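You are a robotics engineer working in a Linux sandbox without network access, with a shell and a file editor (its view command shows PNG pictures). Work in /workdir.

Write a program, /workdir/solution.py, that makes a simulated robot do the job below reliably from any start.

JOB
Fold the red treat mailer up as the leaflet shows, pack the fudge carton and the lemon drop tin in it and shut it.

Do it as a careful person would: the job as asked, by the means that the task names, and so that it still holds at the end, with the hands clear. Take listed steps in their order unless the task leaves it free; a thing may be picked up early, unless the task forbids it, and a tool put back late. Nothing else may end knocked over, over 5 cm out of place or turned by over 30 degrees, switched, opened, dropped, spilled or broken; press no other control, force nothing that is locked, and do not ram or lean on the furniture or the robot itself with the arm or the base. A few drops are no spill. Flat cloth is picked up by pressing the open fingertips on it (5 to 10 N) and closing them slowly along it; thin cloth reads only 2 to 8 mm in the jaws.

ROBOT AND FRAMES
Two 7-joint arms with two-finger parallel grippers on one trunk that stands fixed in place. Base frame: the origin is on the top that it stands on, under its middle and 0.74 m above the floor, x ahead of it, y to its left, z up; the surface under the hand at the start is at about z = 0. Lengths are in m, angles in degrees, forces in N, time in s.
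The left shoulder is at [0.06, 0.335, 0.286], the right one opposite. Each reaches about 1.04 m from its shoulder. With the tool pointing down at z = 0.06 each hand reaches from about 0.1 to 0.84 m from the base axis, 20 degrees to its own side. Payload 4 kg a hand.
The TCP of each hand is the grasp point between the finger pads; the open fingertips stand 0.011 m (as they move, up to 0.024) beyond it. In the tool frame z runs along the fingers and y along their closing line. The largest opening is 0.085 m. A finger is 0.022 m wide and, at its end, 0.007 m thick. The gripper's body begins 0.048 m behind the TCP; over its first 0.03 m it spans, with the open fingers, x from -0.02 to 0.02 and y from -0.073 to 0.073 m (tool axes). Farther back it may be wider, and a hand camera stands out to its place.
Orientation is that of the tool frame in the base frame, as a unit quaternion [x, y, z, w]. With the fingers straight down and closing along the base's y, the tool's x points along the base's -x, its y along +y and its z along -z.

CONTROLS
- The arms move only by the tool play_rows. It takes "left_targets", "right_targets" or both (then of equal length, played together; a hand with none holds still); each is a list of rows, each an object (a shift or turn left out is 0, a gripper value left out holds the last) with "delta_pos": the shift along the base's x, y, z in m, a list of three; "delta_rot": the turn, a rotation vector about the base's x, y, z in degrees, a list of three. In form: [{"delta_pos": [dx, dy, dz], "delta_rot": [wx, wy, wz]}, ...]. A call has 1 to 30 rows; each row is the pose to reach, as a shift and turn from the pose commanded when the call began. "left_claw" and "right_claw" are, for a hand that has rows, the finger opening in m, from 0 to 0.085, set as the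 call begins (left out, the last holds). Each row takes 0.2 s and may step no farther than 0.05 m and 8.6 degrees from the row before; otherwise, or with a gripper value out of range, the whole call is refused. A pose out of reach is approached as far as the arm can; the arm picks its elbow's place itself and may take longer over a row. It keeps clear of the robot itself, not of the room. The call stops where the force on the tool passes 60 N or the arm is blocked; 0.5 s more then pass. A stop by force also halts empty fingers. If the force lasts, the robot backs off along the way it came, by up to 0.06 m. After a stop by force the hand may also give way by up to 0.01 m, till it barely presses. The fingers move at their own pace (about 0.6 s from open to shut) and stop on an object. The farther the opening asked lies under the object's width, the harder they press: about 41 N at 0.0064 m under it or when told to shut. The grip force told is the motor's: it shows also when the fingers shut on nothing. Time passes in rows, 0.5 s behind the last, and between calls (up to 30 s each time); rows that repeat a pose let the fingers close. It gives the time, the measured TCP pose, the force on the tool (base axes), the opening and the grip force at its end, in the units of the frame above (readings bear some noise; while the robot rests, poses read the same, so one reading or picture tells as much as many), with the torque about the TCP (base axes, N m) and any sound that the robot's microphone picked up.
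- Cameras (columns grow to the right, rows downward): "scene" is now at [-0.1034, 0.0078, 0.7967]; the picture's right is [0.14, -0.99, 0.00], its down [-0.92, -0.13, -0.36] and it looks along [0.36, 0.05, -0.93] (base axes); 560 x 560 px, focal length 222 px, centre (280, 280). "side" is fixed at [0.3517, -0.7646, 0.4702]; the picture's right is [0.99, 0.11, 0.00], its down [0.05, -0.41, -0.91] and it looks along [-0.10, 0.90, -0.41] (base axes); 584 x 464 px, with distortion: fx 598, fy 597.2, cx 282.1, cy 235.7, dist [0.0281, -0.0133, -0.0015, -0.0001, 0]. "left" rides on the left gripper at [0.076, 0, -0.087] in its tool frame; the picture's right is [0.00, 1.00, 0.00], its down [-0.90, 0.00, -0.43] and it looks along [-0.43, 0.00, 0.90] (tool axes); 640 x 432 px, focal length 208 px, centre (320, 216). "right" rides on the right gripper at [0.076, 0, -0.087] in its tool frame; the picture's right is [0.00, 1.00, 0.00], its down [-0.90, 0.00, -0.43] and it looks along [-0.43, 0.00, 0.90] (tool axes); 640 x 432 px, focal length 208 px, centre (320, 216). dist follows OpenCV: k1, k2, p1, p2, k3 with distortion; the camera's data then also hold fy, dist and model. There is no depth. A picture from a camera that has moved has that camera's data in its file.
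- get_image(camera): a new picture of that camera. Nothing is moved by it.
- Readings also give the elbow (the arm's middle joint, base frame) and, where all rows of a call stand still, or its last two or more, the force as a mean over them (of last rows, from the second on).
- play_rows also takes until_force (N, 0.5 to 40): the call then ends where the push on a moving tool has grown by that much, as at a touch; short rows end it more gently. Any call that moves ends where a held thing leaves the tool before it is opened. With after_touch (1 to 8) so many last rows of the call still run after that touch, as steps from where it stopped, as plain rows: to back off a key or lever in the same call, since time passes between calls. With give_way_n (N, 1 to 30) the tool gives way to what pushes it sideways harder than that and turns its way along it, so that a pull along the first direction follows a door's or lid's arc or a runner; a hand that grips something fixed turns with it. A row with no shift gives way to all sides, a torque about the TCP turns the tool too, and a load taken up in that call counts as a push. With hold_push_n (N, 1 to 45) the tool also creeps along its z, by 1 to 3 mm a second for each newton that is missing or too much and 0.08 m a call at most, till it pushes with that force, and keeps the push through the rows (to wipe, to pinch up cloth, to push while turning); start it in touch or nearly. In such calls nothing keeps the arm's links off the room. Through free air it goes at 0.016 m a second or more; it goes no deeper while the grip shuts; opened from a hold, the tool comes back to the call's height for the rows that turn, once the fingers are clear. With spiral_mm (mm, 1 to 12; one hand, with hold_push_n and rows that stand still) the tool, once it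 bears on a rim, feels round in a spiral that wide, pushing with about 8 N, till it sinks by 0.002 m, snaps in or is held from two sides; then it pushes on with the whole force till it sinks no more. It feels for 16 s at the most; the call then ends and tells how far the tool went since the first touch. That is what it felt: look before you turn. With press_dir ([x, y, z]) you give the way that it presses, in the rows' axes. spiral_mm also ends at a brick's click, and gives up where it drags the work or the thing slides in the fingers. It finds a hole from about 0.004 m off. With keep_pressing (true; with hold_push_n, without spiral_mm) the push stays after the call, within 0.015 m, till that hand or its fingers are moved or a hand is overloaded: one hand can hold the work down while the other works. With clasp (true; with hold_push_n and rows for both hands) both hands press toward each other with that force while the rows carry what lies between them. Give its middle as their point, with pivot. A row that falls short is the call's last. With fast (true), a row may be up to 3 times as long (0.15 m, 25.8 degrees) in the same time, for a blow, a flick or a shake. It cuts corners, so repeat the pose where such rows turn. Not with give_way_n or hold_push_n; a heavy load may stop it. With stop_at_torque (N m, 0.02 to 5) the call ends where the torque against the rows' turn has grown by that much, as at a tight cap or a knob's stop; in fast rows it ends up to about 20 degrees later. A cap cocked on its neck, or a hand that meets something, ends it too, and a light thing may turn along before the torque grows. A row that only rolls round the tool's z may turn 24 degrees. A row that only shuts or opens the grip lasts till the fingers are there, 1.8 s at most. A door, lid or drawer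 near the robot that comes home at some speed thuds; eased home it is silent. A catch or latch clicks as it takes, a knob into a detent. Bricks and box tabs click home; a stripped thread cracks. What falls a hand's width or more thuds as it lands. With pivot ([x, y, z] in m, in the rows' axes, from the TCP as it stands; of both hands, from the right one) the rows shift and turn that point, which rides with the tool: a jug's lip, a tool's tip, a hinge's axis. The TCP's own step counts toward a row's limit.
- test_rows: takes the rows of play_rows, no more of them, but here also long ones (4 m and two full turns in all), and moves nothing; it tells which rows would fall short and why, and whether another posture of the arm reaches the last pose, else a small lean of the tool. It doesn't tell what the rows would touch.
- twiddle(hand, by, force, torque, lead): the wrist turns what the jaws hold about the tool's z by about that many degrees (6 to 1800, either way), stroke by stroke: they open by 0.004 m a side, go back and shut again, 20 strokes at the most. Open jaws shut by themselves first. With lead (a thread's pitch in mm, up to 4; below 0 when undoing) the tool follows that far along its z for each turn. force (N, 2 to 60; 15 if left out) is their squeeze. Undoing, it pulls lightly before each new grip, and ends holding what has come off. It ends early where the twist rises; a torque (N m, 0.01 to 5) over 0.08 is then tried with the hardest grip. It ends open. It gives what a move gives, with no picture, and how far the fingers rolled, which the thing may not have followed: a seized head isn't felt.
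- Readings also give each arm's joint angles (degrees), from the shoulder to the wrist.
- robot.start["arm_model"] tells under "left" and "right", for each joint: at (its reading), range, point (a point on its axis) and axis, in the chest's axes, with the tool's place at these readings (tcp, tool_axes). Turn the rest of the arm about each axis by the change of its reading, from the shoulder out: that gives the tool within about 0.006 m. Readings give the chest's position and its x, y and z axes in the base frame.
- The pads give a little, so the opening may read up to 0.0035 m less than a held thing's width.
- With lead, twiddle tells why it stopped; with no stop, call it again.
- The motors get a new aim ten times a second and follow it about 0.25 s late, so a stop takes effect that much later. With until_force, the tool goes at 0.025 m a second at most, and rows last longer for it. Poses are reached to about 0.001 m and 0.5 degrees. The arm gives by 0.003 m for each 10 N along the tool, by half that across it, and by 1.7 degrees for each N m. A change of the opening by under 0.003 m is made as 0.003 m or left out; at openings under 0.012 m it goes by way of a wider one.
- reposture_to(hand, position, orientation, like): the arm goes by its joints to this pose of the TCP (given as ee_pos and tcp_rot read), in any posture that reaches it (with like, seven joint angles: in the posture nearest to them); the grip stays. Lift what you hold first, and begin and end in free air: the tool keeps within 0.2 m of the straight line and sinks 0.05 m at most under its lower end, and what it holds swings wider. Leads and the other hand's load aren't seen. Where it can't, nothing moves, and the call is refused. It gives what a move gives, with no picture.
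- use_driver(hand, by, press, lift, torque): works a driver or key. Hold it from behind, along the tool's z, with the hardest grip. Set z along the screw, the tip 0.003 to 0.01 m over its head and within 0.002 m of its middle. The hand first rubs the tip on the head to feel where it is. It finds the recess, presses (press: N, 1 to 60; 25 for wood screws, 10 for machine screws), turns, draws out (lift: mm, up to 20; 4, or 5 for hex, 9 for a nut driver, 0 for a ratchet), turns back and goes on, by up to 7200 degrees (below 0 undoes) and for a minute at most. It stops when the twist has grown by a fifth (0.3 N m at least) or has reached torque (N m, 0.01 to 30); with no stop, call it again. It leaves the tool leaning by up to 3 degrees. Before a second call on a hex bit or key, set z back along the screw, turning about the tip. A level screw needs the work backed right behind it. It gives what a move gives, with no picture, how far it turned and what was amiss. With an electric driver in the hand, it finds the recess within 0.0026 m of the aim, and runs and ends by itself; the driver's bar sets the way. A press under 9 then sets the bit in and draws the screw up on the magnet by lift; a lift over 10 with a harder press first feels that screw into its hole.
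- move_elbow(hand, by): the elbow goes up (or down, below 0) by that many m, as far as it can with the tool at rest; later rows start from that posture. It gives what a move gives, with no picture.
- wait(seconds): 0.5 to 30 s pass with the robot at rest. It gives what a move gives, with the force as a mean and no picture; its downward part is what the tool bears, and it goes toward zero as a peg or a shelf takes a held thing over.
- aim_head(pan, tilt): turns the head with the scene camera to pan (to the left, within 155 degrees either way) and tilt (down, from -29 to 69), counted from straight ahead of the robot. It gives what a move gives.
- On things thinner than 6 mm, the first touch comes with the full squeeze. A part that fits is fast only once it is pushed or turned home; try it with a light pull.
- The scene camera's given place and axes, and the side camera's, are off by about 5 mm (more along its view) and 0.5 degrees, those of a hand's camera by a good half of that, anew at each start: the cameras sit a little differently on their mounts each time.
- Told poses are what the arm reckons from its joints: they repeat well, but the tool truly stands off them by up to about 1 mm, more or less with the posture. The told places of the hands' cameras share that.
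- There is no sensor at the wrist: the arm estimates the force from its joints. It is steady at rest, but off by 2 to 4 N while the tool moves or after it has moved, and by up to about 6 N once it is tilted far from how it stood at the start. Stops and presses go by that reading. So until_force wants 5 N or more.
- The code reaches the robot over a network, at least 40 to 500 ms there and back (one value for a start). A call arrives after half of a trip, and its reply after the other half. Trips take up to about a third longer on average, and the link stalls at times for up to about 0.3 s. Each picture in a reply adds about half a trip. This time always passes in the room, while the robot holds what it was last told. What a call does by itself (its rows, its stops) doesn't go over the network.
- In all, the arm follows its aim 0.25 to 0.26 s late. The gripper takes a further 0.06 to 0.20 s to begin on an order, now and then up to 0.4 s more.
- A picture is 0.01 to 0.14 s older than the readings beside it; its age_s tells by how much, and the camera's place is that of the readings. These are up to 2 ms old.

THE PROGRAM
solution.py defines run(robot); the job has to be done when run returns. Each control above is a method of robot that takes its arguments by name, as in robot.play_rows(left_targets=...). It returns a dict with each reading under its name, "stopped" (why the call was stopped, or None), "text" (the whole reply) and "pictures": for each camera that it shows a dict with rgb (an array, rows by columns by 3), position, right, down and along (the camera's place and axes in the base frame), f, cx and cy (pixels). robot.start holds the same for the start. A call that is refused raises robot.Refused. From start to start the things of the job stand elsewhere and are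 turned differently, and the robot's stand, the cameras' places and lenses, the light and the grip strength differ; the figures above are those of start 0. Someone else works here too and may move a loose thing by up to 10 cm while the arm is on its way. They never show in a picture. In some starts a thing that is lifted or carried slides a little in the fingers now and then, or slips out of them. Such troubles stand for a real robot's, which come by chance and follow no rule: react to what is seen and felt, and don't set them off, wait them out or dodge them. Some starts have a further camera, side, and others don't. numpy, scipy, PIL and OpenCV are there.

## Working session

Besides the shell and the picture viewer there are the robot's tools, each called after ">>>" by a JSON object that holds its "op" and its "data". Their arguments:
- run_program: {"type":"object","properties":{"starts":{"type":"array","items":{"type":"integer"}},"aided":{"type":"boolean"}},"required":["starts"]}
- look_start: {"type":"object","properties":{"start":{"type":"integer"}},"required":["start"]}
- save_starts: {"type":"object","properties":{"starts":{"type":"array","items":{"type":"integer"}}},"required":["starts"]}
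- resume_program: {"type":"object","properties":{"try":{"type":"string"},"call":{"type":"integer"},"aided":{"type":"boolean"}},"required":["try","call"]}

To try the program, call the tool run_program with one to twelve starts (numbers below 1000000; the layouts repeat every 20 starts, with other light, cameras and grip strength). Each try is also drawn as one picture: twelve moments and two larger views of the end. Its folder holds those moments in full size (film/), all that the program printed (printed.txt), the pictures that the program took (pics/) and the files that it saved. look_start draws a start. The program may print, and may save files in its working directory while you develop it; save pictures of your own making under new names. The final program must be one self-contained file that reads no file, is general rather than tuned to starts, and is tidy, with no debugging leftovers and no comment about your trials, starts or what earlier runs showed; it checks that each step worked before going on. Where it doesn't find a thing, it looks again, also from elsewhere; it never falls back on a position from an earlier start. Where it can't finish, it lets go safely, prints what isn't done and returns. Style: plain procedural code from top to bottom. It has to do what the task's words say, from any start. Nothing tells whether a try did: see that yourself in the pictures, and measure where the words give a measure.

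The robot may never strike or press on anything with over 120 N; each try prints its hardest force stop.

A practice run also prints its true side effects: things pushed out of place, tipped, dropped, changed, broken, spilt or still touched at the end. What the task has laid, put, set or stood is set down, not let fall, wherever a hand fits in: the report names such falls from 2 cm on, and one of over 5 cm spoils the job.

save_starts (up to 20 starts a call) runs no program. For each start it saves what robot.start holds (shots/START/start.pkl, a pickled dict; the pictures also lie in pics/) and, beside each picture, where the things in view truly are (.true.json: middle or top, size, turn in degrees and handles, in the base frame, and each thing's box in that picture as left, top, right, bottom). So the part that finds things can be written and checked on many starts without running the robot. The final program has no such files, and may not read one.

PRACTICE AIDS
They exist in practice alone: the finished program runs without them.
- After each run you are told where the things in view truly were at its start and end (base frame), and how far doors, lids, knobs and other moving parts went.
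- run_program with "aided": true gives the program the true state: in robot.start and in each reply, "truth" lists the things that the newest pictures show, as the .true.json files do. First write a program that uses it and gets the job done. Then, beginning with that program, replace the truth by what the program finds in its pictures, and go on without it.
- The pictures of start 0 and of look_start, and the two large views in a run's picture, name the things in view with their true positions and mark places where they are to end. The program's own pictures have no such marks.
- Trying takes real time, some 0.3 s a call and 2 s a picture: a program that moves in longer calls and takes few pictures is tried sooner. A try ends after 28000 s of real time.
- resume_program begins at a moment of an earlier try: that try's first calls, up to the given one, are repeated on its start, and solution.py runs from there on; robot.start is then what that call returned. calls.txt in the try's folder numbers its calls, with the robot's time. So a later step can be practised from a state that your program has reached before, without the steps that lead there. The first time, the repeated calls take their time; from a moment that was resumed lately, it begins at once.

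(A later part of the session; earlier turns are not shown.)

>>> {"op": "run_program", "data": {"starts": [1443,1704,1722,1743,1768,1789,1811,1832,1855,1876,1897,1919]}}

```text
start 1443: the program ran to its end; ended at 657 s after 462 calls; force stops 0; side effects: none; picture: runs/102_start1443/film.png
truly, at the start (base frame, m): red treat mailer middle [0.322, 0.154, 0.002], turned 83.0 degrees; fudge carton middle [0.222, -0.066, 0.009], turned -23.0 degrees; red treat mailer inside top [0.318, 0.154, 0.003], turned 83.0 degrees; lemon drop tin middle [0.216, -0.198, 0.009], turned 118.0 degrees; red treat mailer right front ear middle [0.415, 0.255, 0.002], turned to -0.0 degrees (shut 90.0, open 0.0); red treat mailer right wall top middle [0.342, 0.307, 0.002], turned to -0.0 degrees (shut 90.0, open 0.0); red treat mailer right outer wall middle [0.338, 0.275, 0.002], turned to -0.0 degrees (shut 90.0, open 0.0); red treat mailer right inner wall middle [0.346, 0.338, 0.002], turned to -0.0 degrees (shut 90.0, open 0.0); red treat mailer front wall middle [0.402, 0.143, 0.002], turned to 0.0 degrees (shut 90.0, open 0.0); mailer leaflet middle [0.658, 0.115, 0.133], turned -82.0 degrees; red treat mailer left inner wall middle [0.299, -0.031, 0.002], turned to -0.0 degrees (shut 90.0, open 0.0); red treat mailer left front ear middle [0.387, 0.032, 0.002], turned to -0.0 degrees (shut 90.0, open 0.0); red treat mailer right back ear middle [0.258, 0.275, 0.002], turned to 0.0 degrees (shut 90.0, open 0.0); red treat mailer left wall top middle [0.303, 0.0, 0.002], turned to -0.0 degrees (shut 90.0, open 0.0); red treat mailer left outer wall middle [0.307, 0.032, 0.002], turned to -0.0 degrees (shut 90.0, open 0.0); red treat mailer back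 wall middle [0.242, 0.164, 0.002], turned to -0.0 degrees (shut 90.0, open 0.0)
truly, at the end (base frame, m): red treat mailer middle [0.396, -0.01, 0.002], turned -180.0 degrees; fudge carton middle [0.425, -0.034, 0.012], turned -1.0 degrees; red treat mailer inside top [0.396, -0.014, 0.003], turned -180.0 degrees; lemon drop tin middle [0.345, -0.013, 0.012], turned -16.0 degrees; red treat mailer right wall top middle [0.305, -0.011, 0.059], turned to 91.7 degrees (shut 90.0, open 0.0); red treat mailer back wall middle [0.396, -0.061, 0.031], turned to 91.2 degrees (shut 90.0, open 0.0); red treat mailer lid middle [0.396, -0.011, 0.057], turned to 91.5 degrees (shut 90.0, open 0.0); red treat mailer right back ear middle [0.306, -0.039, 0.029], turned to 89.4 degrees (shut 90.0, open 0.0); red treat mailer front wall middle [0.396, 0.041, 0.03], turned to 89.2 degrees (shut 90.0, open 0.0); red treat mailer right lid wing middle [0.314, -0.012, 0.036], turned to 90.0 degrees (shut 90.0, open 0.0); red treat mailer tuck flap middle [0.396, 0.038, 0.029], turned to 88.1 degrees (shut 90.0, open 0.0); red treat mailer right front ear middle [0.305, 0.019, 0.029], turned to 89.4 degrees (shut 90.0, open 0.0); red treat mailer right inner wall middle [0.309, -0.011, 0.031], turned to 87.6 degrees (shut 90.0, open 0.0); red treat mailer right outer wall middle [0.302, -0.011, 0.031], turned to 89.5 degrees (shut 90.0, open 0.0); red treat mailer left wall top middle [0.486, -0.01, 0.059], turned to 92.5 degrees (shut 90.0, open 0.0); red treat mailer left back ear middle [0.486, -0.039, 0.029], turned to 89.5 degrees (shut 90.0, open 0.0)
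truly, parts that move: red treat mailer right front ear turns from 90 (shut) to 0 (open) degrees: -0 at the start, -27.9 to 161.6 on the way, 89.4 at the end; red treat mailer right wall top turns from 90 (shut) to 0 (open) degrees: -0 at the start, -1 to 98.9 on the way, 91.7 at the end; red treat mailer right outer wall turns from 90 (shut) to 0 (open) degrees: -0 at the start, -0.1 to 90.5 on the way, 89.5 at the end; red treat mailer right inner wall turns from 90 (shut) to 0 (open) degrees: -0 at the start, -0 to 109.5 on the way, 87.6 at the end; red treat mailer front wall turns from 90 (shut) to 0 (open) degrees: 0 at the start, 0 to 146.8 on the way, 89.2 at the end; red treat mailer left inner wall turns from 90 (shut) to 0 (open) degrees: -0 at the start, -0 to 108.5 on the way, 86.8 at the end; red treat mailer left front ear turns from 90 (shut) to 0 (open) degrees: -0 at the start, -27.9 to 159 on the way, 89.4 at the end; red treat mailer right back ear turns from 90 (shut) to 0 (open) degrees: 0 at the start, -8.2 to 146.7 on the way, 89.4 at the end
The mailer is folded, packed and shut.

start 1704: the program ran to its end; ended at 606 s after 407 calls; force stops 0; side effects: none; picture: runs/102_start1704/film.png
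truly, at the start (base frame, m): red treat mailer middle [0.285, -0.172, 0.002], turned 70.0 degrees; fudge carton middle [0.381, 0.161, 0.009], turned 78.0 degrees; red treat mailer inside top [0.281, -0.171, 0.003], turned 70.0 degrees; lemon drop tin middle [0.249, 0.097, 0.009], turned -16.0 degrees; red treat mailer front wall middle [0.36, -0.2, 0.002], turned to 0.0 degrees (shut 90.0, open 0.0); red treat mailer left front ear middle [0.321, -0.305, 0.002], turned to -0.0 degrees (shut 90.0, open 0.0); red treat mailer right front ear middle [0.398, -0.094, 0.002], turned to -0.0 degrees (shut 90.0, open 0.0); red treat mailer right inner wall middle [0.349, 0.003, 0.002], turned to -0.0 degrees (shut 90.0, open 0.0); red treat mailer right wall top middle [0.339, -0.027, 0.002], turned to -0.0 degrees (shut 90.0, open 0.0); red treat mailer left outer wall middle [0.243, -0.287, 0.002], turned to -0.0 degrees (shut 90.0, open 0.0); red treat mailer right outer wall middle [0.327, -0.057, 0.002], turned to -0.0 degrees (shut 90.0, open 0.0); red treat mailer left wall top middle [0.232, -0.317, 0.002], turned to -0.0 degrees (shut 90.0, open 0.0); red treat mailer left inner wall middle [0.221, -0.347, 0.002], turned to -0.0 degrees (shut 90.0, open 0.0); red treat mailer back wall middle [0.209, -0.144, 0.002], turned to -0.0 degrees (shut 90.0, open 0.0); red treat mailer left back ear middle [0.172, -0.25, 0.002], turned to 0.0 degrees (shut 90.0, open 0.0); red treat mailer right back ear middle [0.25, -0.039, 0.002], turned to 0.0 degrees (shut 90.0, open 0.0)
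truly, at the end (base frame, m): red treat mailer middle [0.397, 0.013, 0.002], turned 0.0 degrees; fudge carton middle [0.425, 0.032, 0.012], turned -179.0 degrees; red treat mailer inside top [0.397, 0.017, 0.003], turned 0.0 degrees; lemon drop tin middle [0.344, 0.012, 0.012], turned 34.0 degrees; red treat mailer left wall top middle [0.307, 0.014, 0.059], turned to 91.5 degrees (shut 90.0, open 0.0); red treat mailer back wall middle [0.397, 0.064, 0.031], turned to 91.2 degrees (shut 90.0, open 0.0); red treat mailer lid middle [0.397, 0.014, 0.057], turned to 91.5 degrees (shut 90.0, open 0.0); red treat mailer left back ear middle [0.307, 0.042, 0.029], turned to 89.4 degrees (shut 90.0, open 0.0); red treat mailer left lid wing middle [0.314, 0.015, 0.036], turned to 88.9 degrees (shut 90.0, open 0.0); red treat mailer front wall middle [0.397, -0.038, 0.03], turned to 89.3 degrees (shut 90.0, open 0.0); red treat mailer tuck flap middle [0.397, -0.035, 0.029], turned to 88.1 degrees (shut 90.0, open 0.0); red treat mailer left inner wall middle [0.31, 0.014, 0.031], turned to 87.8 degrees (shut 90.0, open 0.0); red treat mailer left front ear middle [0.307, -0.016, 0.029], turned to 89.4 degrees (shut 90.0, open 0.0); red treat mailer left outer wall middle [0.303, 0.014, 0.031], turned to 89.5 degrees (shut 90.0, open 0.0); red treat mailer right wall top middle [0.487, 0.013, 0.059], turned to 91.4 degrees (shut 90.0, open 0.0); red treat mailer right back ear middle [0.487, 0.041, 0.029], turned to 89.4 degrees (shut 90.0, open 0.0)
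truly, parts that move: red treat mailer front wall turns from 90 (shut) to 0 (open) degrees: 0 at the start, 0 to 146.7 on the way, 89.3 at the end; red treat mailer left front ear turns from 90 (shut) to 0 (open) degrees: -0 at the start, -27.9 to 160.7 on the way, 89.4 at the end; red treat mailer right front ear turns from 90 (shut) to 0 (open) degrees: -0 at the start, -27.9 to 161 on the way, 89.4 at the end; red treat mailer right inner wall turns from 90 (shut) to 0 (open) degrees: -0 at the start, -0 to 110.2 on the way, 87.9 at the end; red treat mailer right wall top turns from 90 (shut) to 0 (open) degrees: -0 at the start, -1 to 99.1 on the way, 91.4 at the end; red treat mailer left outer wall turns from 90 (shut) to 0 (open) degrees: -0 at the start, -0 to 90.5 on the way, 89.5 at the end; red treat mailer right outer wall turns from 90 (shut) to 0 (open) degrees: -0 at the start, -0.1 to 90.5 on the way, 89.5 at the end; red treat mailer left wall top turns from 90 (shut) to 0 (open) degrees: -0 at the start, -0 to 98.7 on the way, 91.5 at the end
The mailer is folded, packed and shut.

start 1722: the program ran to its end; ended at 635 s after 390 calls; force stops 0; side effects: none; picture: runs/102_start1722/film.png
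truly, at the start (base frame, m): red treat mailer middle [0.272, -0.136, 0.002], turned 63.0 degrees; fudge carton middle [0.098, 0.208, 0.009], turned 16.0 degrees; red treat mailer inside top [0.269, -0.134, 0.003], turned 63.0 degrees; lemon drop tin middle [0.201, 0.141, 0.009], turned -149.0 degrees; red treat mailer front wall middle [0.343, -0.173, 0.002], turned to 0.0 degrees (shut 90.0, open 0.0); red treat mailer right front ear middle [0.394, -0.073, 0.002], turned to -0.0 degrees (shut 90.0, open 0.0); red treat mailer left front ear middle [0.291, -0.272, 0.002], turned to -0.0 degrees (shut 90.0, open 0.0); red treat mailer right inner wall middle [0.358, 0.029, 0.002], turned to -0.0 degrees (shut 90.0, open 0.0); red treat mailer right wall top middle [0.344, 0.001, 0.002], turned to -0.0 degrees (shut 90.0, open 0.0); red treat mailer right outer wall middle [0.329, -0.027, 0.002], turned to -0.0 degrees (shut 90.0, open 0.0); red treat mailer left outer wall middle [0.216, -0.245, 0.002], turned to -0.0 degrees (shut 90.0, open 0.0); red treat mailer left wall top middle [0.201, -0.274, 0.002], turned to -0.0 degrees (shut 90.0, open 0.0); red treat mailer right back ear middle [0.254, 0.0, 0.002], turned to 0.0 degrees (shut 90.0, open 0.0); red treat mailer left inner wall middle [0.186, -0.301, 0.002], turned to -0.0 degrees (shut 90.0, open 0.0); red treat mailer back wall middle [0.201, -0.099, 0.002], turned to -0.0 degrees (shut 90.0, open 0.0); red treat mailer right lid wing middle [0.178, 0.029, 0.002], turned to 0.0 degrees (shut 90.0, open 0.0)
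truly, at the end (base frame, m): red treat mailer middle [0.397, 0.012, 0.002], turned -1.0 degrees; fudge carton middle [0.423, 0.03, 0.012], turned 1.0 degrees; red treat mailer inside top [0.397, 0.016, 0.003], turned -1.0 degrees; lemon drop tin middle [0.346, 0.014, 0.012], turned -97.0 degrees; red treat mailer left wall top middle [0.307, 0.013, 0.059], turned to 92.3 degrees (shut 90.0, open 0.0); red treat mailer back wall middle [0.397, 0.063, 0.031], turned to 91.2 degrees (shut 90.0, open 0.0); red treat mailer lid middle [0.397, 0.012, 0.057], turned to 91.5 degrees (shut 90.0, open 0.0); red treat mailer left back ear middle [0.307, 0.041, 0.029], turned to 89.5 degrees (shut 90.0, open 0.0); red treat mailer front wall middle [0.396, -0.04, 0.03], turned to 89.3 degrees (shut 90.0, open 0.0); red treat mailer left lid wing middle [0.315, 0.014, 0.036], turned to 89.3 degrees (shut 90.0, open 0.0); red treat mailer tuck flap middle [0.396, -0.037, 0.029], turned to 88.1 degrees (shut 90.0, open 0.0); red treat mailer left front ear middle [0.306, -0.016, 0.029], turned to 89.4 degrees (shut 90.0, open 0.0); red treat mailer left inner wall middle [0.31, 0.013, 0.031], turned to 87.0 degrees (shut 90.0, open 0.0); red treat mailer left outer wall middle [0.303, 0.013, 0.031], turned to 89.5 degrees (shut 90.0, open 0.0); red treat mailer right wall top middle [0.487, 0.011, 0.059], turned to 91.3 degrees (shut 90.0, open 0.0); red treat mailer right back ear middle [0.487, 0.04, 0.029], turned to 89.4 degrees (shut 90.0, open 0.0)
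truly, parts that move: red treat mailer front wall turns from 90 (shut) to 0 (open) degrees: 0 at the start, 0 to 146.8 on the way, 89.3 at the end; red treat mailer right front ear turns from 90 (shut) to 0 (open) degrees: -0 at the start, -27.9 to 161.2 on the way, 89.4 at the end; red treat mailer left front ear turns from 90 (shut) to 0 (open) degrees: -0 at the start, -27.9 to 160.3 on the way, 89.4 at the end; red treat mailer right inner wall turns from 90 (shut) to 0 (open) degrees: -0 at the start, -0 to 110.3 on the way, 88 at the end; red treat mailer right wall top turns from 90 (shut) to 0 (open) degrees: -0 at the start, -1 to 98.9 on the way, 91.3 at the end; red treat mailer right outer wall turns from 90 (shut) to 0 (open) degrees: -0 at the start, -0.1 to 90.5 on the way, 89.5 at the end; red treat mailer left outer wall turns from 90 (shut) to 0 (open) degrees: -0 at the start, -0 to 90.5 on the way, 89.5 at the end; red treat mailer left wall top turns from 90 (shut) to 0 (open) degrees: -0 at the start, -0 to 99 on the way, 92.3 at the end
The mailer is folded, packed and shut.

start 1743: the program ran to its end; ended at 590 s after 388 calls; force stops 0; side effects: none; picture: runs/102_start1743/film.png
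truly, at the start (base frame, m): red treat mailer middle [0.322, 0.154, 0.002], turned 83.0 degrees; fudge carton middle [0.222, -0.066, 0.009], turned -23.0 degrees; red treat mailer inside top [0.318, 0.154, 0.003], turned 83.0 degrees; lemon drop tin middle [0.216, -0.198, 0.009], turned 118.0 degrees; mailer leaflet middle [0.658, 0.115, 0.133], turned -82.0 degrees; red treat mailer right front ear middle [0.415, 0.255, 0.002], turned to -0.0 degrees (shut 90.0, open 0.0); red treat mailer front wall middle [0.402, 0.143, 0.002], turned to 0.0 degrees (shut 90.0, open 0.0); red treat mailer right outer wall middle [0.338, 0.275, 0.002], turned to -0.0 degrees (shut 90.0, open 0.0); red treat mailer right wall top middle [0.342, 0.307, 0.002], turned to -0.0 degrees (shut 90.0, open 0.0); red treat mailer right inner wall middle [0.346, 0.338, 0.002], turned to -0.0 degrees (shut 90.0, open 0.0); red treat mailer left front ear middle [0.387, 0.032, 0.002], turned to -0.0 degrees (shut 90.0, open 0.0); red treat mailer right back ear middle [0.258, 0.275, 0.002], turned to 0.0 degrees (shut 90.0, open 0.0); red treat mailer left inner wall middle [0.299, -0.031, 0.002], turned to -0.0 degrees (shut 90.0, open 0.0); red treat mailer left wall top middle [0.303, 0.0, 0.002], turned to -0.0 degrees (shut 90.0, open 0.0); red treat mailer back wall middle [0.242, 0.164, 0.002], turned to -0.0 degrees (shut 90.0, open 0.0); red treat mailer left outer wall middle [0.307, 0.032, 0.002], turned to -0.0 degrees (shut 90.0, open 0.0)
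truly, at the end (base frame, m): red treat mailer middle [0.397, -0.013, 0.002], turned -179.0 degrees; fudge carton middle [0.424, -0.027, 0.012], turned 1.0 degrees; red treat mailer inside top [0.397, -0.017, 0.003], turned -179.0 degrees; lemon drop tin middle [0.343, -0.012, 0.012], turned 80.0 degrees; red treat mailer right wall top middle [0.306, -0.015, 0.059], turned to 91.3 degrees (shut 90.0, open 0.0); red treat mailer back wall middle [0.398, -0.064, 0.031], turned to 91.2 degrees (shut 90.0, open 0.0); red treat mailer lid middle [0.397, -0.013, 0.057], turned to 91.5 degrees (shut 90.0, open 0.0); red treat mailer right back ear middle [0.307, -0.043, 0.029], turned to 89.4 degrees (shut 90.0, open 0.0); red treat mailer right lid wing middle [0.314, -0.016, 0.036], turned to 88.9 degrees (shut 90.0, open 0.0); red treat mailer front wall middle [0.396, 0.039, 0.03], turned to 89.3 degrees (shut 90.0, open 0.0); red treat mailer tuck flap middle [0.396, 0.036, 0.029], turned to 88.0 degrees (shut 90.0, open 0.0); red treat mailer right inner wall middle [0.31, -0.015, 0.031], turned to 88.0 degrees (shut 90.0, open 0.0); red treat mailer right front ear middle [0.306, 0.015, 0.029], turned to 89.4 degrees (shut 90.0, open 0.0); red treat mailer right outer wall middle [0.303, -0.015, 0.031], turned to 89.5 degrees (shut 90.0, open 0.0); red treat mailer left wall top middle [0.487, -0.011, 0.059], turned to 92.8 degrees (shut 90.0, open 0.0); red treat mailer left back ear middle [0.487, -0.04, 0.029], turned to 89.5 degrees (shut 90.0, open 0.0)
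truly, parts that move: red treat mailer right front ear turns from 90 (shut) to 0 (open) degrees: -0 at the start, -29.9 to 160.5 on the way, 89.4 at the end; red treat mailer front wall turns from 90 (shut) to 0 (open) degrees: 0 at the start, 0 to 147.4 on the way, 89.3 at the end; red treat mailer right outer wall turns from 90 (shut) to 0 (open) degrees: -0 at the start, -0.3 to 90.4 on the way, 89.5 at the end; red treat mailer right wall top turns from 90 (shut) to 0 (open) degrees: -0 at the start, -0.9 to 98.9 on the way, 91.3 at the end; red treat mailer right inner wall turns from 90 (shut) to 0 (open) degrees: -0 at the start, -0 to 110 on the way, 88 at the end; red treat mailer left front ear turns from 90 (shut) to 0 (open) degrees: -0 at the start, -29.9 to 162.8 on the way, 89.4 at the end; red treat mailer right back ear turns from 90 (shut) to 0 (open) degrees: 0 at the start, -7.6 to 145 on the way, 89.4 at the end; red treat mailer left inner wall turns from 90 (shut) to 0 (open) degrees: -0 at the start, -0 to 109.9 on the way, 86.5 at the end
The mailer is folded, packed and shut.

start 1768: the program ran to its end; ended at 639 s after 400 calls; force stops 0; side effects: none; picture: runs/102_start1768/film.png
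truly, at the start (base frame, m): red treat mailer middle [0.256, 0.175, 0.002], turned -113.0 degrees; fudge carton middle [0.435, -0.175, 0.009], turned 79.0 degrees; red treat mailer inside top [0.26, 0.174, 0.003], turned -113.0 degrees; lemon drop tin middle [0.137, -0.165, 0.009], turned -24.0 degrees; red treat mailer left lid wing middle [0.443, 0.207, 0.002], turned to 0.0 degrees (shut 90.0, open 0.0); red treat mailer left back ear middle [0.373, 0.248, 0.002], turned to 0.0 degrees (shut 90.0, open 0.0); mailer leaflet middle [0.674, 0.091, 0.133], turned -93.0 degrees; red treat mailer lid middle [0.403, 0.113, 0.002], turned to -0.0 degrees (shut 90.0, open 0.0); red treat mailer tuck flap middle [0.472, 0.083, 0.002], turned to -0.0 degrees (shut 90.0, open 0.0); red treat mailer back wall middle [0.33, 0.144, 0.002], turned to -0.0 degrees (shut 90.0, open 0.0); red treat mailer left wall top middle [0.317, 0.318, 0.002], turned to -0.0 degrees (shut 90.0, open 0.0); red treat mailer left outer wall middle [0.304, 0.288, 0.002], turned to -0.0 degrees (shut 90.0, open 0.0); red treat mailer left inner wall middle [0.329, 0.347, 0.002], turned to -0.0 degrees (shut 90.0, open 0.0); red treat mailer right lid wing middle [0.362, 0.018, 0.002], turned to 0.0 degrees (shut 90.0, open 0.0); red treat mailer right back ear middle [0.285, 0.041, 0.002], turned to 0.0 degrees (shut 90.0, open 0.0); red treat mailer left front ear middle [0.227, 0.31, 0.002], turned to -0.0 degrees (shut 90.0, open 0.0)
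truly, at the end (base frame, m): red treat mailer middle [0.395, -0.014, 0.002], turned -180.0 degrees; fudge carton middle [0.422, -0.03, 0.012], turned 0.0 degrees; red treat mailer inside top [0.395, -0.018, 0.003], turned -180.0 degrees; lemon drop tin middle [0.345, -0.016, 0.012], turned -83.0 degrees; red treat mailer right wall top middle [0.305, -0.014, 0.059], turned to 91.1 degrees (shut 90.0, open 0.0); red treat mailer back wall middle [0.395, -0.065, 0.031], turned to 91.2 degrees (shut 90.0, open 0.0); red treat mailer lid middle [0.395, -0.015, 0.057], turned to 91.5 degrees (shut 90.0, open 0.0); red treat mailer right back ear middle [0.305, -0.043, 0.029], turned to 89.4 degrees (shut 90.0, open 0.0); red treat mailer right lid wing middle [0.313, -0.015, 0.036], turned to 90.6 degrees (shut 90.0, open 0.0); red treat mailer front wall middle [0.395, 0.038, 0.03], turned to 89.3 degrees (shut 90.0, open 0.0); red treat mailer tuck flap middle [0.395, 0.035, 0.029], turned to 88.1 degrees (shut 90.0, open 0.0); red treat mailer right inner wall middle [0.308, -0.014, 0.031], turned to 88.2 degrees (shut 90.0, open 0.0); red treat mailer right outer wall middle [0.301, -0.014, 0.031], turned to 89.5 degrees (shut 90.0, open 0.0); red treat mailer right front ear middle [0.305, 0.015, 0.029], turned to 89.4 degrees (shut 90.0, open 0.0); red treat mailer left wall top middle [0.485, -0.014, 0.059], turned to 92.4 degrees (shut 90.0, open 0.0); red treat mailer left back ear middle [0.485, -0.043, 0.029], turned to 89.5 degrees (shut 90.0, open 0.0)
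truly, parts that move: red treat mailer left lid wing turns from 90 (shut) to 0 (open) degrees: 0 at the start, -0.1 to 154.9 on the way, 88.9 at the end; red treat mailer left back ear turns from 90 (shut) to 0 (open) degrees: 0 at the start, -8.4 to 145.8 on the way, 89.5 at the end; red treat mailer lid turns from 90 (shut) to 0 (open) degrees: -0 at the start, -18.1 to 91.5 on the way, 91.5 at the end; red treat mailer tuck flap turns from 90 (shut) to 0 (open) degrees: -0 at the start, -2.7 to 116.6 on the way, 88.1 at the end; red treat mailer back wall turns from 90 (shut) to 0 (open) degrees: -0 at the start, -0 to 140.2 on the way, 91.2 at the end; red treat mailer left wall top turns from 90 (shut) to 0 (open) degrees: -0 at the start, -0 to 98.6 on the way, 92.4 at the end; red treat mailer left outer wall turns from 90 (shut) to 0 (open) degrees: -0 at the start, -0 to 90.4 on the way, 89.5 at the end; red treat mailer left inner wall turns from 90 (shut) to 0 (open) degrees: -0 at the start, -0 to 99.6 on the way, 86.9 at the end
The mailer is folded, packed and shut.

start 1789: the program ran to its end; ended at 617 s after 397 calls; force stops 0; side effects: none; picture: runs/102_start1789/film.png
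truly, at the start (base frame, m): red treat mailer middle [0.198, 0.223, 0.002], turned -93.0 degrees; fudge carton middle [0.365, -0.12, 0.009], turned -76.0 degrees; red treat mailer inside top [0.202, 0.223, 0.003], turned -93.0 degrees; lemon drop tin middle [0.425, -0.264, 0.009], turned 50.0 degrees; red treat mailer right lid wing middle [0.353, 0.113, 0.002], turned to 0.0 degrees (shut 90.0, open 0.0); red treat mailer left lid wing middle [0.363, 0.318, 0.002], turned to 0.0 degrees (shut 90.0, open 0.0); mailer leaflet middle [0.677, 0.15, 0.133], turned -96.0 degrees; red treat mailer right back ear middle [0.271, 0.107, 0.002], turned to 0.0 degrees (shut 90.0, open 0.0); red treat mailer tuck flap middle [0.432, 0.212, 0.002], turned to -0.0 degrees (shut 90.0, open 0.0); red treat mailer right inner wall middle [0.189, 0.037, 0.002], turned to -0.0 degrees (shut 90.0, open 0.0); red treat mailer left back ear middle [0.282, 0.332, 0.002], turned to 0.0 degrees (shut 90.0, open 0.0); red treat mailer right wall top middle [0.19, 0.069, 0.002], turned to -0.0 degrees (shut 90.0, open 0.0); red treat mailer lid middle [0.357, 0.216, 0.002], turned to -0.0 degrees (shut 90.0, open 0.0); red treat mailer right outer wall middle [0.192, 0.101, 0.002], turned to -0.0 degrees (shut 90.0, open 0.0)
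truly, at the end (base frame, m): red treat mailer middle [0.394, -0.012, 0.002], turned -180.0 degrees; fudge carton middle [0.422, -0.026, 0.012], turned -180.0 degrees; red treat mailer inside top [0.394, -0.016, 0.003], turned -180.0 degrees; lemon drop tin middle [0.344, -0.013, 0.012], turned 42.0 degrees; red treat mailer right wall top middle [0.304, -0.013, 0.06], turned to 91.0 degrees (shut 90.0, open 0.0); red treat mailer back wall middle [0.395, -0.063, 0.031], turned to 91.2 degrees (shut 90.0, open 0.0); red treat mailer lid middle [0.394, -0.013, 0.057], turned to 91.5 degrees (shut 90.0, open 0.0); red treat mailer right back ear middle [0.304, -0.041, 0.029], turned to 89.4 degrees (shut 90.0, open 0.0); red treat mailer front wall middle [0.394, 0.04, 0.03], turned to 89.2 degrees (shut 90.0, open 0.0); red treat mailer right lid wing middle [0.312, -0.014, 0.036], turned to 90.1 degrees (shut 90.0, open 0.0); red treat mailer tuck flap middle [0.394, 0.037, 0.029], turned to 88.1 degrees (shut 90.0, open 0.0); red treat mailer right front ear middle [0.304, 0.017, 0.029], turned to 89.4 degrees (shut 90.0, open 0.0); red treat mailer right inner wall middle [0.308, -0.013, 0.031], turned to 88.3 degrees (shut 90.0, open 0.0); red treat mailer right outer wall middle [0.301, -0.013, 0.031], turned to 89.5 degrees (shut 90.0, open 0.0); red treat mailer left wall top middle [0.485, -0.012, 0.059], turned to 92.8 degrees (shut 90.0, open 0.0); red treat mailer left back ear middle [0.485, -0.04, 0.029], turned to 89.5 degrees (shut 90.0, open 0.0)
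truly, parts that move: red treat mailer right lid wing turns from 90 (shut) to 0 (open) degrees: 0 at the start, -0.7 to 159.8 on the way, 90.1 at the end; red treat mailer left lid wing turns from 90 (shut) to 0 (open) degrees: 0 at the start, -0.1 to 154.2 on the way, 88.9 at the end; red treat mailer right back ear turns from 90 (shut) to 0 (open) degrees: 0 at the start, -8.5 to 146.9 on the way, 89.4 at the end; red treat mailer tuck flap turns from 90 (shut) to 0 (open) degrees: -0 at the start, -1.3 to 117.8 on the way, 88.1 at the end; red treat mailer right inner wall turns from 90 (shut) to 0 (open) degrees: -0 at the start, -0 to 110 on the way, 88.3 at the end; red treat mailer left back ear turns from 90 (shut) to 0 (open) degrees: 0 at the start, -8.5 to 146.3 on the way, 89.5 at the end; red treat mailer right wall top turns from 90 (shut) to 0 (open) degrees: -0 at the start, -1 to 98.7 on the way, 91 at the end; red treat mailer lid turns from 90 (shut) to 0 (open) degrees: -0 at the start, -17.9 to 91.5 on the way, 91.5 at the end
The mailer is folded, packed and shut.

start 1811: the program ran to its end; ended at 639 s after 407 calls; force stops 0; side effects: none; picture: runs/102_start1811/film.png
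truly, at the start (base frame, m): red treat mailer middle [0.297, 0.151, 0.002], turned -168.0 degrees; fudge carton middle [0.238, -0.227, 0.009], turned -161.0 degrees; red treat mailer inside top [0.298, 0.147, 0.003], turned -168.0 degrees; lemon drop tin middle [0.352, -0.206, 0.009], turned 160.0 degrees; red treat mailer left outer wall middle [0.417, 0.176, 0.002], turned to -0.0 degrees (shut 90.0, open 0.0); red treat mailer left wall top middle [0.449, 0.182, 0.002], turned to -0.0 degrees (shut 90.0, open 0.0); red treat mailer left inner wall middle [0.48, 0.188, 0.002], turned to -0.0 degrees (shut 90.0, open 0.0); red treat mailer left front ear middle [0.391, 0.251, 0.002], turned to -0.0 degrees (shut 90.0, open 0.0); red treat mailer left back ear middle [0.423, 0.096, 0.002], turned to 0.0 degrees (shut 90.0, open 0.0); red treat mailer front wall middle [0.281, 0.23, 0.002], turned to 0.0 degrees (shut 90.0, open 0.0); red treat mailer back wall middle [0.313, 0.072, 0.002], turned to -0.0 degrees (shut 90.0, open 0.0); red treat mailer left lid wing middle [0.43, 0.015, 0.002], turned to 0.0 degrees (shut 90.0, open 0.0); mailer leaflet middle [0.67, -0.01, 0.133], turned -85.0 degrees; red treat mailer tuck flap middle [0.344, -0.079, 0.002], turned to -0.0 degrees (shut 90.0, open 0.0); red treat mailer lid middle [0.329, -0.005, 0.002], turned to -0.0 degrees (shut 90.0, open 0.0); red treat mailer right outer wall middle [0.177, 0.126, 0.002], turned to -0.0 degrees (shut 90.0, open 0.0)
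truly, at the end (base frame, m): red treat mailer middle [0.395, -0.011, 0.002], turned -179.0 degrees; fudge carton middle [0.422, -0.028, 0.012], turned 180.0 degrees; red treat mailer inside top [0.395, -0.015, 0.003], turned -179.0 degrees; lemon drop tin middle [0.347, -0.018, 0.012], turned 137.0 degrees; red treat mailer right wall top middle [0.305, -0.013, 0.06], turned to 90.1 degrees (shut 90.0, open 0.0); red treat mailer back wall middle [0.396, -0.062, 0.031], turned to 91.2 degrees (shut 90.0, open 0.0); red treat mailer lid middle [0.395, -0.012, 0.057], turned to 91.5 degrees (shut 90.0, open 0.0); red treat mailer right back ear middle [0.306, -0.041, 0.029], turned to 89.4 degrees (shut 90.0, open 0.0); red treat mailer front wall middle [0.394, 0.04, 0.03], turned to 89.2 degrees (shut 90.0, open 0.0); red treat mailer right lid wing middle [0.313, -0.014, 0.036], turned to 88.9 degrees (shut 90.0, open 0.0); red treat mailer tuck flap middle [0.394, 0.037, 0.029], turned to 88.1 degrees (shut 90.0, open 0.0); red treat mailer right inner wall middle [0.309, -0.013, 0.031], turned to 89.2 degrees (shut 90.0, open 0.0); red treat mailer right front ear middle [0.305, 0.016, 0.029], turned to 89.4 degrees (shut 90.0, open 0.0); red treat mailer right outer wall middle [0.302, -0.013, 0.031], turned to 89.5 degrees (shut 90.0, open 0.0); red treat mailer left wall top middle [0.485, -0.01, 0.06], turned to 90.7 degrees (shut 90.0, open 0.0); red treat mailer left back ear middle [0.486, -0.038, 0.029], turned to 89.4 degrees (shut 90.0, open 0.0)
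truly, parts that move: red treat mailer left outer wall turns from 90 (shut) to 0 (open) degrees: -0 at the start, -0 to 90.5 on the way, 89.5 at the end; red treat mailer left wall top turns from 90 (shut) to 0 (open) degrees: -0 at the start, -0 to 99.1 on the way, 90.7 at the end; red treat mailer left inner wall turns from 90 (shut) to 0 (open) degrees: -0 at the start, -0 to 111.2 on the way, 88.6 at the end; red treat mailer left front ear turns from 90 (shut) to 0 (open) degrees: -0 at the start, -27.9 to 162.8 on the way, 89.4 at the end; red treat mailer left back ear turns from 90 (shut) to 0 (open) degrees: 0 at the start, -8.3 to 147.2 on the way, 89.4 at the end; red treat mailer front wall turns from 90 (shut) to 0 (open) degrees: 0 at the start, 0 to 146.7 on the way, 89.2 at the end; red treat mailer back wall turns from 90 (shut) to 0 (open) degrees: -0 at the start, -0 to 140.1 on the way, 91.2 at the end; red treat mailer left lid wing turns from 90 (shut) to 0 (open) degrees: 0 at the start, -0.1 to 154.7 on the way, 88.9 at the end
The mailer is folded, packed and shut.

start 1832: the program ran to its end; ended at 646 s after 413 calls; force stops 0; side effects: none; picture: runs/102_start1832/film.png
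truly, at the start (base frame, m): red treat mailer middle [0.291, 0.125, 0.002], turned -27.0 degrees; fudge carton middle [0.349, -0.066, 0.009], turned 177.0 degrees; red treat mailer inside top [0.293, 0.128, 0.003], turned -27.0 degrees; lemon drop tin middle [0.251, -0.192, 0.009], turned -142.0 degrees; mailer leaflet middle [0.663, 0.154, 0.133], turned -94.0 degrees; red treat mailer right lid wing middle [0.455, 0.221, 0.002], turned to 0.0 degrees (shut 90.0, open 0.0); red treat mailer right back ear middle [0.427, 0.145, 0.002], turned to 0.0 degrees (shut 90.0, open 0.0); red treat mailer lid middle [0.363, 0.267, 0.002], turned to -0.0 degrees (shut 90.0, open 0.0); red treat mailer tuck flap middle [0.396, 0.334, 0.002], turned to -0.0 degrees (shut 90.0, open 0.0); red treat mailer right wall top middle [0.429, 0.055, 0.002], turned to -0.0 degrees (shut 90.0, open 0.0); red treat mailer back wall middle [0.327, 0.197, 0.002], turned to -0.0 degrees (shut 90.0, open 0.0); red treat mailer right outer wall middle [0.4, 0.07, 0.002], turned to -0.0 degrees (shut 90.0, open 0.0); red treat mailer right inner wall middle [0.457, 0.041, 0.002], turned to -0.0 degrees (shut 90.0, open 0.0); red treat mailer left lid wing middle [0.271, 0.314, 0.002], turned to 0.0 degrees (shut 90.0, open 0.0); red treat mailer right front ear middle [0.356, 0.004, 0.002], turned to -0.0 degrees (shut 90.0, open 0.0); red treat mailer left back ear middle [0.226, 0.246, 0.002], turned to 0.0 degrees (shut 90.0, open 0.0)
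truly, at the end (base frame, m): red treat mailer middle [0.396, -0.013, 0.002], turned -180.0 degrees; fudge carton middle [0.423, -0.029, 0.012], turned 179.0 degrees; red treat mailer inside top [0.396, -0.017, 0.003], turned -180.0 degrees; lemon drop tin middle [0.344, -0.012, 0.012], turned -176.0 degrees; red treat mailer right wall top middle [0.306, -0.013, 0.059], turned to 91.1 degrees (shut 90.0, open 0.0); red treat mailer back wall middle [0.396, -0.064, 0.031], turned to 91.2 degrees (shut 90.0, open 0.0); red treat mailer lid middle [0.396, -0.013, 0.057], turned to 91.5 degrees (shut 90.0, open 0.0); red treat mailer right back ear middle [0.306, -0.042, 0.029], turned to 89.4 degrees (shut 90.0, open 0.0); red treat mailer right lid wing middle [0.314, -0.014, 0.036], turned to 88.9 degrees (shut 90.0, open 0.0); red treat mailer front wall middle [0.396, 0.039, 0.03], turned to 89.3 degrees (shut 90.0, open 0.0); red treat mailer tuck flap middle [0.396, 0.036, 0.029], turned to 88.1 degrees (shut 90.0, open 0.0); red treat mailer right inner wall middle [0.309, -0.013, 0.031], turned to 88.2 degrees (shut 90.0, open 0.0); red treat mailer right front ear middle [0.306, 0.016, 0.029], turned to 89.4 degrees (shut 90.0, open 0.0); red treat mailer right outer wall middle [0.302, -0.013, 0.031], turned to 89.5 degrees (shut 90.0, open 0.0); red treat mailer left wall top middle [0.486, -0.012, 0.059], turned to 92.0 degrees (shut 90.0, open 0.0); red treat mailer left back ear middle [0.486, -0.041, 0.029], turned to 89.4 degrees (shut 90.0, open 0.0)
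truly, parts that move: red treat mailer right lid wing turns from 90 (shut) to 0 (open) degrees: 0 at the start, -0.5 to 156.7 on the way, 88.9 at the end; red treat mailer right back ear turns from 90 (shut) to 0 (open) degrees: 0 at the start, -9.4 to 145.4 on the way, 89.4 at the end; red treat mailer lid turns from 90 (shut) to 0 (open) degrees: -0 at the start, -18.4 to 91.5 on the way, 91.5 at the end; red treat mailer tuck flap turns from 90 (shut) to 0 (open) degrees: -0 at the start, -2.1 to 116.8 on the way, 88.1 at the end; red treat mailer right wall top turns from 90 (shut) to 0 (open) degrees: -0 at the start, -1 to 99.1 on the way, 91.1 at the end; red treat mailer back wall turns from 90 (shut) to 0 (open) degrees: -0 at the start, -0 to 140.6 on the way, 91.2 at the end; red treat mailer right outer wall turns from 90 (shut) to 0 (open) degrees: -0 at the start, -0.1 to 90.5 on the way, 89.5 at the end; red treat mailer right inner wall turns from 90 (shut) to 0 (open) degrees: -0 at the start, -0 to 111.3 on the way, 88.2 at the end
The mailer is folded, packed and shut.

start 1855: the program ran to its end; ended at 776 s after 425 calls; force stops 0; side effects: none; picture: runs/102_start1855/film.png
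truly, at the start (base frame, m): red treat mailer middle [0.331, 0.129, 0.002], turned -166.0 degrees; fudge carton middle [0.215, -0.122, 0.009], turned 36.0 degrees; red treat mailer inside top [0.332, 0.125, 0.003], turned -166.0 degrees; lemon drop tin middle [0.554, -0.109, 0.009], turned -11.0 degrees; red treat mailer tuck flap middle [0.387, -0.099, 0.002], turned to -0.0 degrees (shut 90.0, open 0.0); red treat mailer lid middle [0.369, -0.026, 0.002], turned to -0.0 degrees (shut 90.0, open 0.0); red treat mailer left lid wing middle [0.47, -0.002, 0.002], turned to 0.0 degrees (shut 90.0, open 0.0); red treat mailer right lid wing middle [0.269, -0.051, 0.002], turned to 0.0 degrees (shut 90.0, open 0.0); red treat mailer back wall middle [0.351, 0.05, 0.002], turned to -0.0 degrees (shut 90.0, open 0.0); mailer leaflet middle [0.699, 0.176, 0.133], turned -90.0 degrees; red treat mailer left back ear middle [0.459, 0.079, 0.002], turned to 0.0 degrees (shut 90.0, open 0.0); red treat mailer left front ear middle [0.421, 0.232, 0.002], turned to -0.0 degrees (shut 90.0, open 0.0); red treat mailer left inner wall middle [0.512, 0.173, 0.002], turned to -0.0 degrees (shut 90.0, open 0.0); red treat mailer left wall top middle [0.482, 0.166, 0.002], turned to -0.0 degrees (shut 90.0, open 0.0); red treat mailer left outer wall middle [0.45, 0.158, 0.002], turned to -0.0 degrees (shut 90.0, open 0.0); red treat mailer right back ear middle [0.241, 0.025, 0.002], turned to 0.0 degrees (shut 90.0, open 0.0)
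truly, at the end (base frame, m): red treat mailer middle [0.394, -0.013, 0.002], turned -179.0 degrees; fudge carton middle [0.423, -0.03, 0.012], turned 1.0 degrees; red treat mailer inside top [0.395, -0.017, 0.003], turned -179.0 degrees; lemon drop tin middle [0.343, -0.014, 0.012], turned -35.0 degrees; red treat mailer right wall top middle [0.304, -0.015, 0.06], turned to 91.0 degrees (shut 90.0, open 0.0); red treat mailer back wall middle [0.396, -0.064, 0.031], turned to 91.2 degrees (shut 90.0, open 0.0); red treat mailer lid middle [0.394, -0.013, 0.057], turned to 91.5 degrees (shut 90.0, open 0.0); red treat mailer right back ear middle [0.305, -0.043, 0.029], turned to 89.4 degrees (shut 90.0, open 0.0); red treat mailer right lid wing middle [0.312, -0.016, 0.036], turned to 88.9 degrees (shut 90.0, open 0.0); red treat mailer front wall middle [0.393, 0.039, 0.03], turned to 89.3 degrees (shut 90.0, open 0.0); red treat mailer tuck flap middle [0.393, 0.036, 0.029], turned to 88.1 degrees (shut 90.0, open 0.0); red treat mailer right inner wall middle [0.308, -0.015, 0.031], turned to 88.3 degrees (shut 90.0, open 0.0); red treat mailer right outer wall middle [0.301, -0.015, 0.031], turned to 89.5 degrees (shut 90.0, open 0.0); red treat mailer right front ear middle [0.304, 0.014, 0.029], turned to 89.4 degrees (shut 90.0, open 0.0); red treat mailer left wall top middle [0.485, -0.01, 0.059], turned to 91.4 degrees (shut 90.0, open 0.0); red treat mailer left back ear middle [0.485, -0.039, 0.029], turned to 89.4 degrees (shut 90.0, open 0.0)
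truly, parts that move: red treat mailer tuck flap turns from 90 (shut) to 0 (open) degrees: -0 at the start, -1.5 to 117.2 on the way, 88.1 at the end; red treat mailer lid turns from 90 (shut) to 0 (open) degrees: -0 at the start, -18 to 91.5 on the way, 91.5 at the end; red treat mailer left lid wing turns from 90 (shut) to 0 (open) degrees: 0 at the start, 0 to 154.8 on the way, 88.9 at the end; red treat mailer right lid wing turns from 90 (shut) to 0 (open) degrees: 0 at the start, -0.3 to 156.3 on the way, 88.9 at the end; red treat mailer back wall turns from 90 (shut) to 0 (open) degrees: -0 at the start, -0 to 140.5 on the way, 91.2 at the end; red treat mailer left back ear turns from 90 (shut) to 0 (open) degrees: 0 at the start, -9.1 to 147.6 on the way, 89.4 at the end; red treat mailer left front ear turns from 90 (shut) to 0 (open) degrees: -0 at the start, -25.8 to 162.5 on the way, 89.4 at the end; red treat mailer left inner wall turns from 90 (shut) to 0 (open) degrees: -0 at the start, -0 to 110.8 on the way, 87.9 at the end
The mailer is folded, packed and shut.

start 1876: the program ran to its end; ended at 642 s after 386 calls; force stops 0; side effects: none; picture: runs/102_start1876/film.png
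truly, at the start (base frame, m): red treat mailer middle [0.237, -0.101, 0.002], turned -118.0 degrees; fudge carton middle [0.433, -0.335, 0.009], turned 150.0 degrees; red treat mailer inside top [0.241, -0.103, 0.003], turned -118.0 degrees; lemon drop tin middle [0.207, -0.329, 0.009], turned 12.0 degrees; mailer leaflet middle [0.627, -0.094, 0.133], turned -93.0 degrees; red treat mailer left lid wing middle [0.427, -0.086, 0.002], turned to 0.0 degrees (shut 90.0, open 0.0); red treat mailer left back ear middle [0.36, -0.04, 0.002], turned to 0.0 degrees (shut 90.0, open 0.0); red treat mailer right lid wing middle [0.329, -0.268, 0.002], turned to 0.0 degrees (shut 90.0, open 0.0); red treat mailer left inner wall middle [0.326, 0.063, 0.002], turned to -0.0 degrees (shut 90.0, open 0.0); red treat mailer tuck flap middle [0.444, -0.212, 0.002], turned to -0.0 degrees (shut 90.0, open 0.0); red treat mailer left wall top middle [0.311, 0.035, 0.002], turned to -0.0 degrees (shut 90.0, open 0.0); red treat mailer lid middle [0.378, -0.177, 0.002], turned to -0.0 degrees (shut 90.0, open 0.0); red treat mailer left outer wall middle [0.296, 0.007, 0.002], turned to -0.0 degrees (shut 90.0, open 0.0); red treat mailer right back ear middle [0.254, -0.237, 0.002], turned to 0.0 degrees (shut 90.0, open 0.0); red treat mailer back wall middle [0.308, -0.139, 0.002], turned to -0.0 degrees (shut 90.0, open 0.0); red treat mailer right inner wall middle [0.149, -0.265, 0.002], turned to -0.0 degrees (shut 90.0, open 0.0)
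truly, at the end (base frame, m): red treat mailer middle [0.396, -0.013, 0.002], turned -179.0 degrees; fudge carton middle [0.424, -0.027, 0.012], turned 179.0 degrees; red treat mailer inside top [0.396, -0.017, 0.003], turned -179.0 degrees; lemon drop tin middle [0.344, -0.007, 0.012], turned 10.0 degrees; red treat mailer right wall top middle [0.306, -0.014, 0.06], turned to 90.6 degrees (shut 90.0, open 0.0); red treat mailer back wall middle [0.397, -0.063, 0.031], turned to 91.2 degrees (shut 90.0, open 0.0); red treat mailer lid middle [0.396, -0.013, 0.057], turned to 91.5 degrees (shut 90.0, open 0.0); red treat mailer right back ear middle [0.306, -0.042, 0.029], turned to 89.4 degrees (shut 90.0, open 0.0); red treat mailer front wall middle [0.396, 0.039, 0.03], turned to 89.3 degrees (shut 90.0, open 0.0); red treat mailer right lid wing middle [0.314, -0.015, 0.036], turned to 88.9 degrees (shut 90.0, open 0.0); red treat mailer tuck flap middle [0.396, 0.036, 0.029], turned to 88.1 degrees (shut 90.0, open 0.0); red treat mailer right front ear middle [0.306, 0.016, 0.029], turned to 89.4 degrees (shut 90.0, open 0.0); red treat mailer right inner wall middle [0.31, -0.014, 0.031], turned to 88.7 degrees (shut 90.0, open 0.0); red treat mailer right outer wall middle [0.303, -0.014, 0.031], turned to 89.5 degrees (shut 90.0, open 0.0); red treat mailer left wall top middle [0.486, -0.011, 0.059], turned to 92.3 degrees (shut 90.0, open 0.0); red treat mailer left back ear middle [0.487, -0.04, 0.029], turned to 89.5 degrees (shut 90.0, open 0.0)
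truly, parts that move: red treat mailer left lid wing turns from 90 (shut) to 0 (open) degrees: 0 at the start, -0.2 to 157.2 on the way, 88.9 at the end; red treat mailer left back ear turns from 90 (shut) to 0 (open) degrees: 0 at the start, -9.4 to 145.9 on the way, 89.5 at the end; red treat mailer right lid wing turns from 90 (shut) to 0 (open) degrees: 0 at the start, -0.4 to 156.5 on the way, 88.9 at the end; red treat mailer left inner wall turns from 90 (shut) to 0 (open) degrees: -0 at the start, -0 to 110.4 on the way, 87 at the end; red treat mailer tuck flap turns from 90 (shut) to 0 (open) degrees: -0 at the start, -0.7 to 117.9 on the way, 88.1 at the end; red treat mailer left wall top turns from 90 (shut) to 0 (open) degrees: -0 at the start, -0 to 99.1 on the way, 92.3 at the end; red treat mailer lid turns from 90 (shut) to 0 (open) degrees: -0 at the start, -20.2 to 91.5 on the way, 91.5 at the end; red treat mailer left outer wall turns from 90 (shut) to 0 (open) degrees: -0 at the start, -0 to 90.4 on the way, 89.5 at the end
The mailer is folded, packed and shut.

start 1897: the program ran to its end; ended at 692 s after 419 calls; force stops 0; side effects: none; picture: runs/102_start1897/film.png
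truly, at the start (base frame, m): red treat mailer middle [0.271, 0.098, 0.002], turned -82.0 degrees; fudge carton middle [0.256, -0.17, 0.009], turned -50.0 degrees; red treat mailer inside top [0.275, 0.098, 0.003], turned -82.0 degrees; lemon drop tin middle [0.398, -0.135, 0.009], turned 88.0 degrees; red treat mailer lid middle [0.428, 0.12, 0.002], turned to -0.0 degrees (shut 90.0, open 0.0); red treat mailer left lid wing middle [0.414, 0.222, 0.002], turned to 0.0 degrees (shut 90.0, open 0.0); red treat mailer tuck flap middle [0.503, 0.131, 0.002], turned to -0.0 degrees (shut 90.0, open 0.0); red treat mailer back wall middle [0.35, 0.109, 0.002], turned to -0.0 degrees (shut 90.0, open 0.0); red treat mailer left back ear middle [0.333, 0.22, 0.002], turned to 0.0 degrees (shut 90.0, open 0.0); red treat mailer right lid wing middle [0.443, 0.018, 0.002], turned to 0.0 degrees (shut 90.0, open 0.0); mailer leaflet middle [0.692, 0.151, 0.133], turned -88.0 degrees; red treat mailer left outer wall middle [0.253, 0.219, 0.002], turned to -0.0 degrees (shut 90.0, open 0.0); red treat mailer right back ear middle [0.365, -0.002, 0.002], turned to 0.0 degrees (shut 90.0, open 0.0); red treat mailer left wall top middle [0.249, 0.251, 0.002], turned to -0.0 degrees (shut 90.0, open 0.0); red treat mailer left inner wall middle [0.244, 0.282, 0.002], turned to -0.0 degrees (shut 90.0, open 0.0); red treat mailer right outer wall middle [0.288, -0.024, 0.002], turned to -0.0 degrees (shut 90.0, open 0.0)
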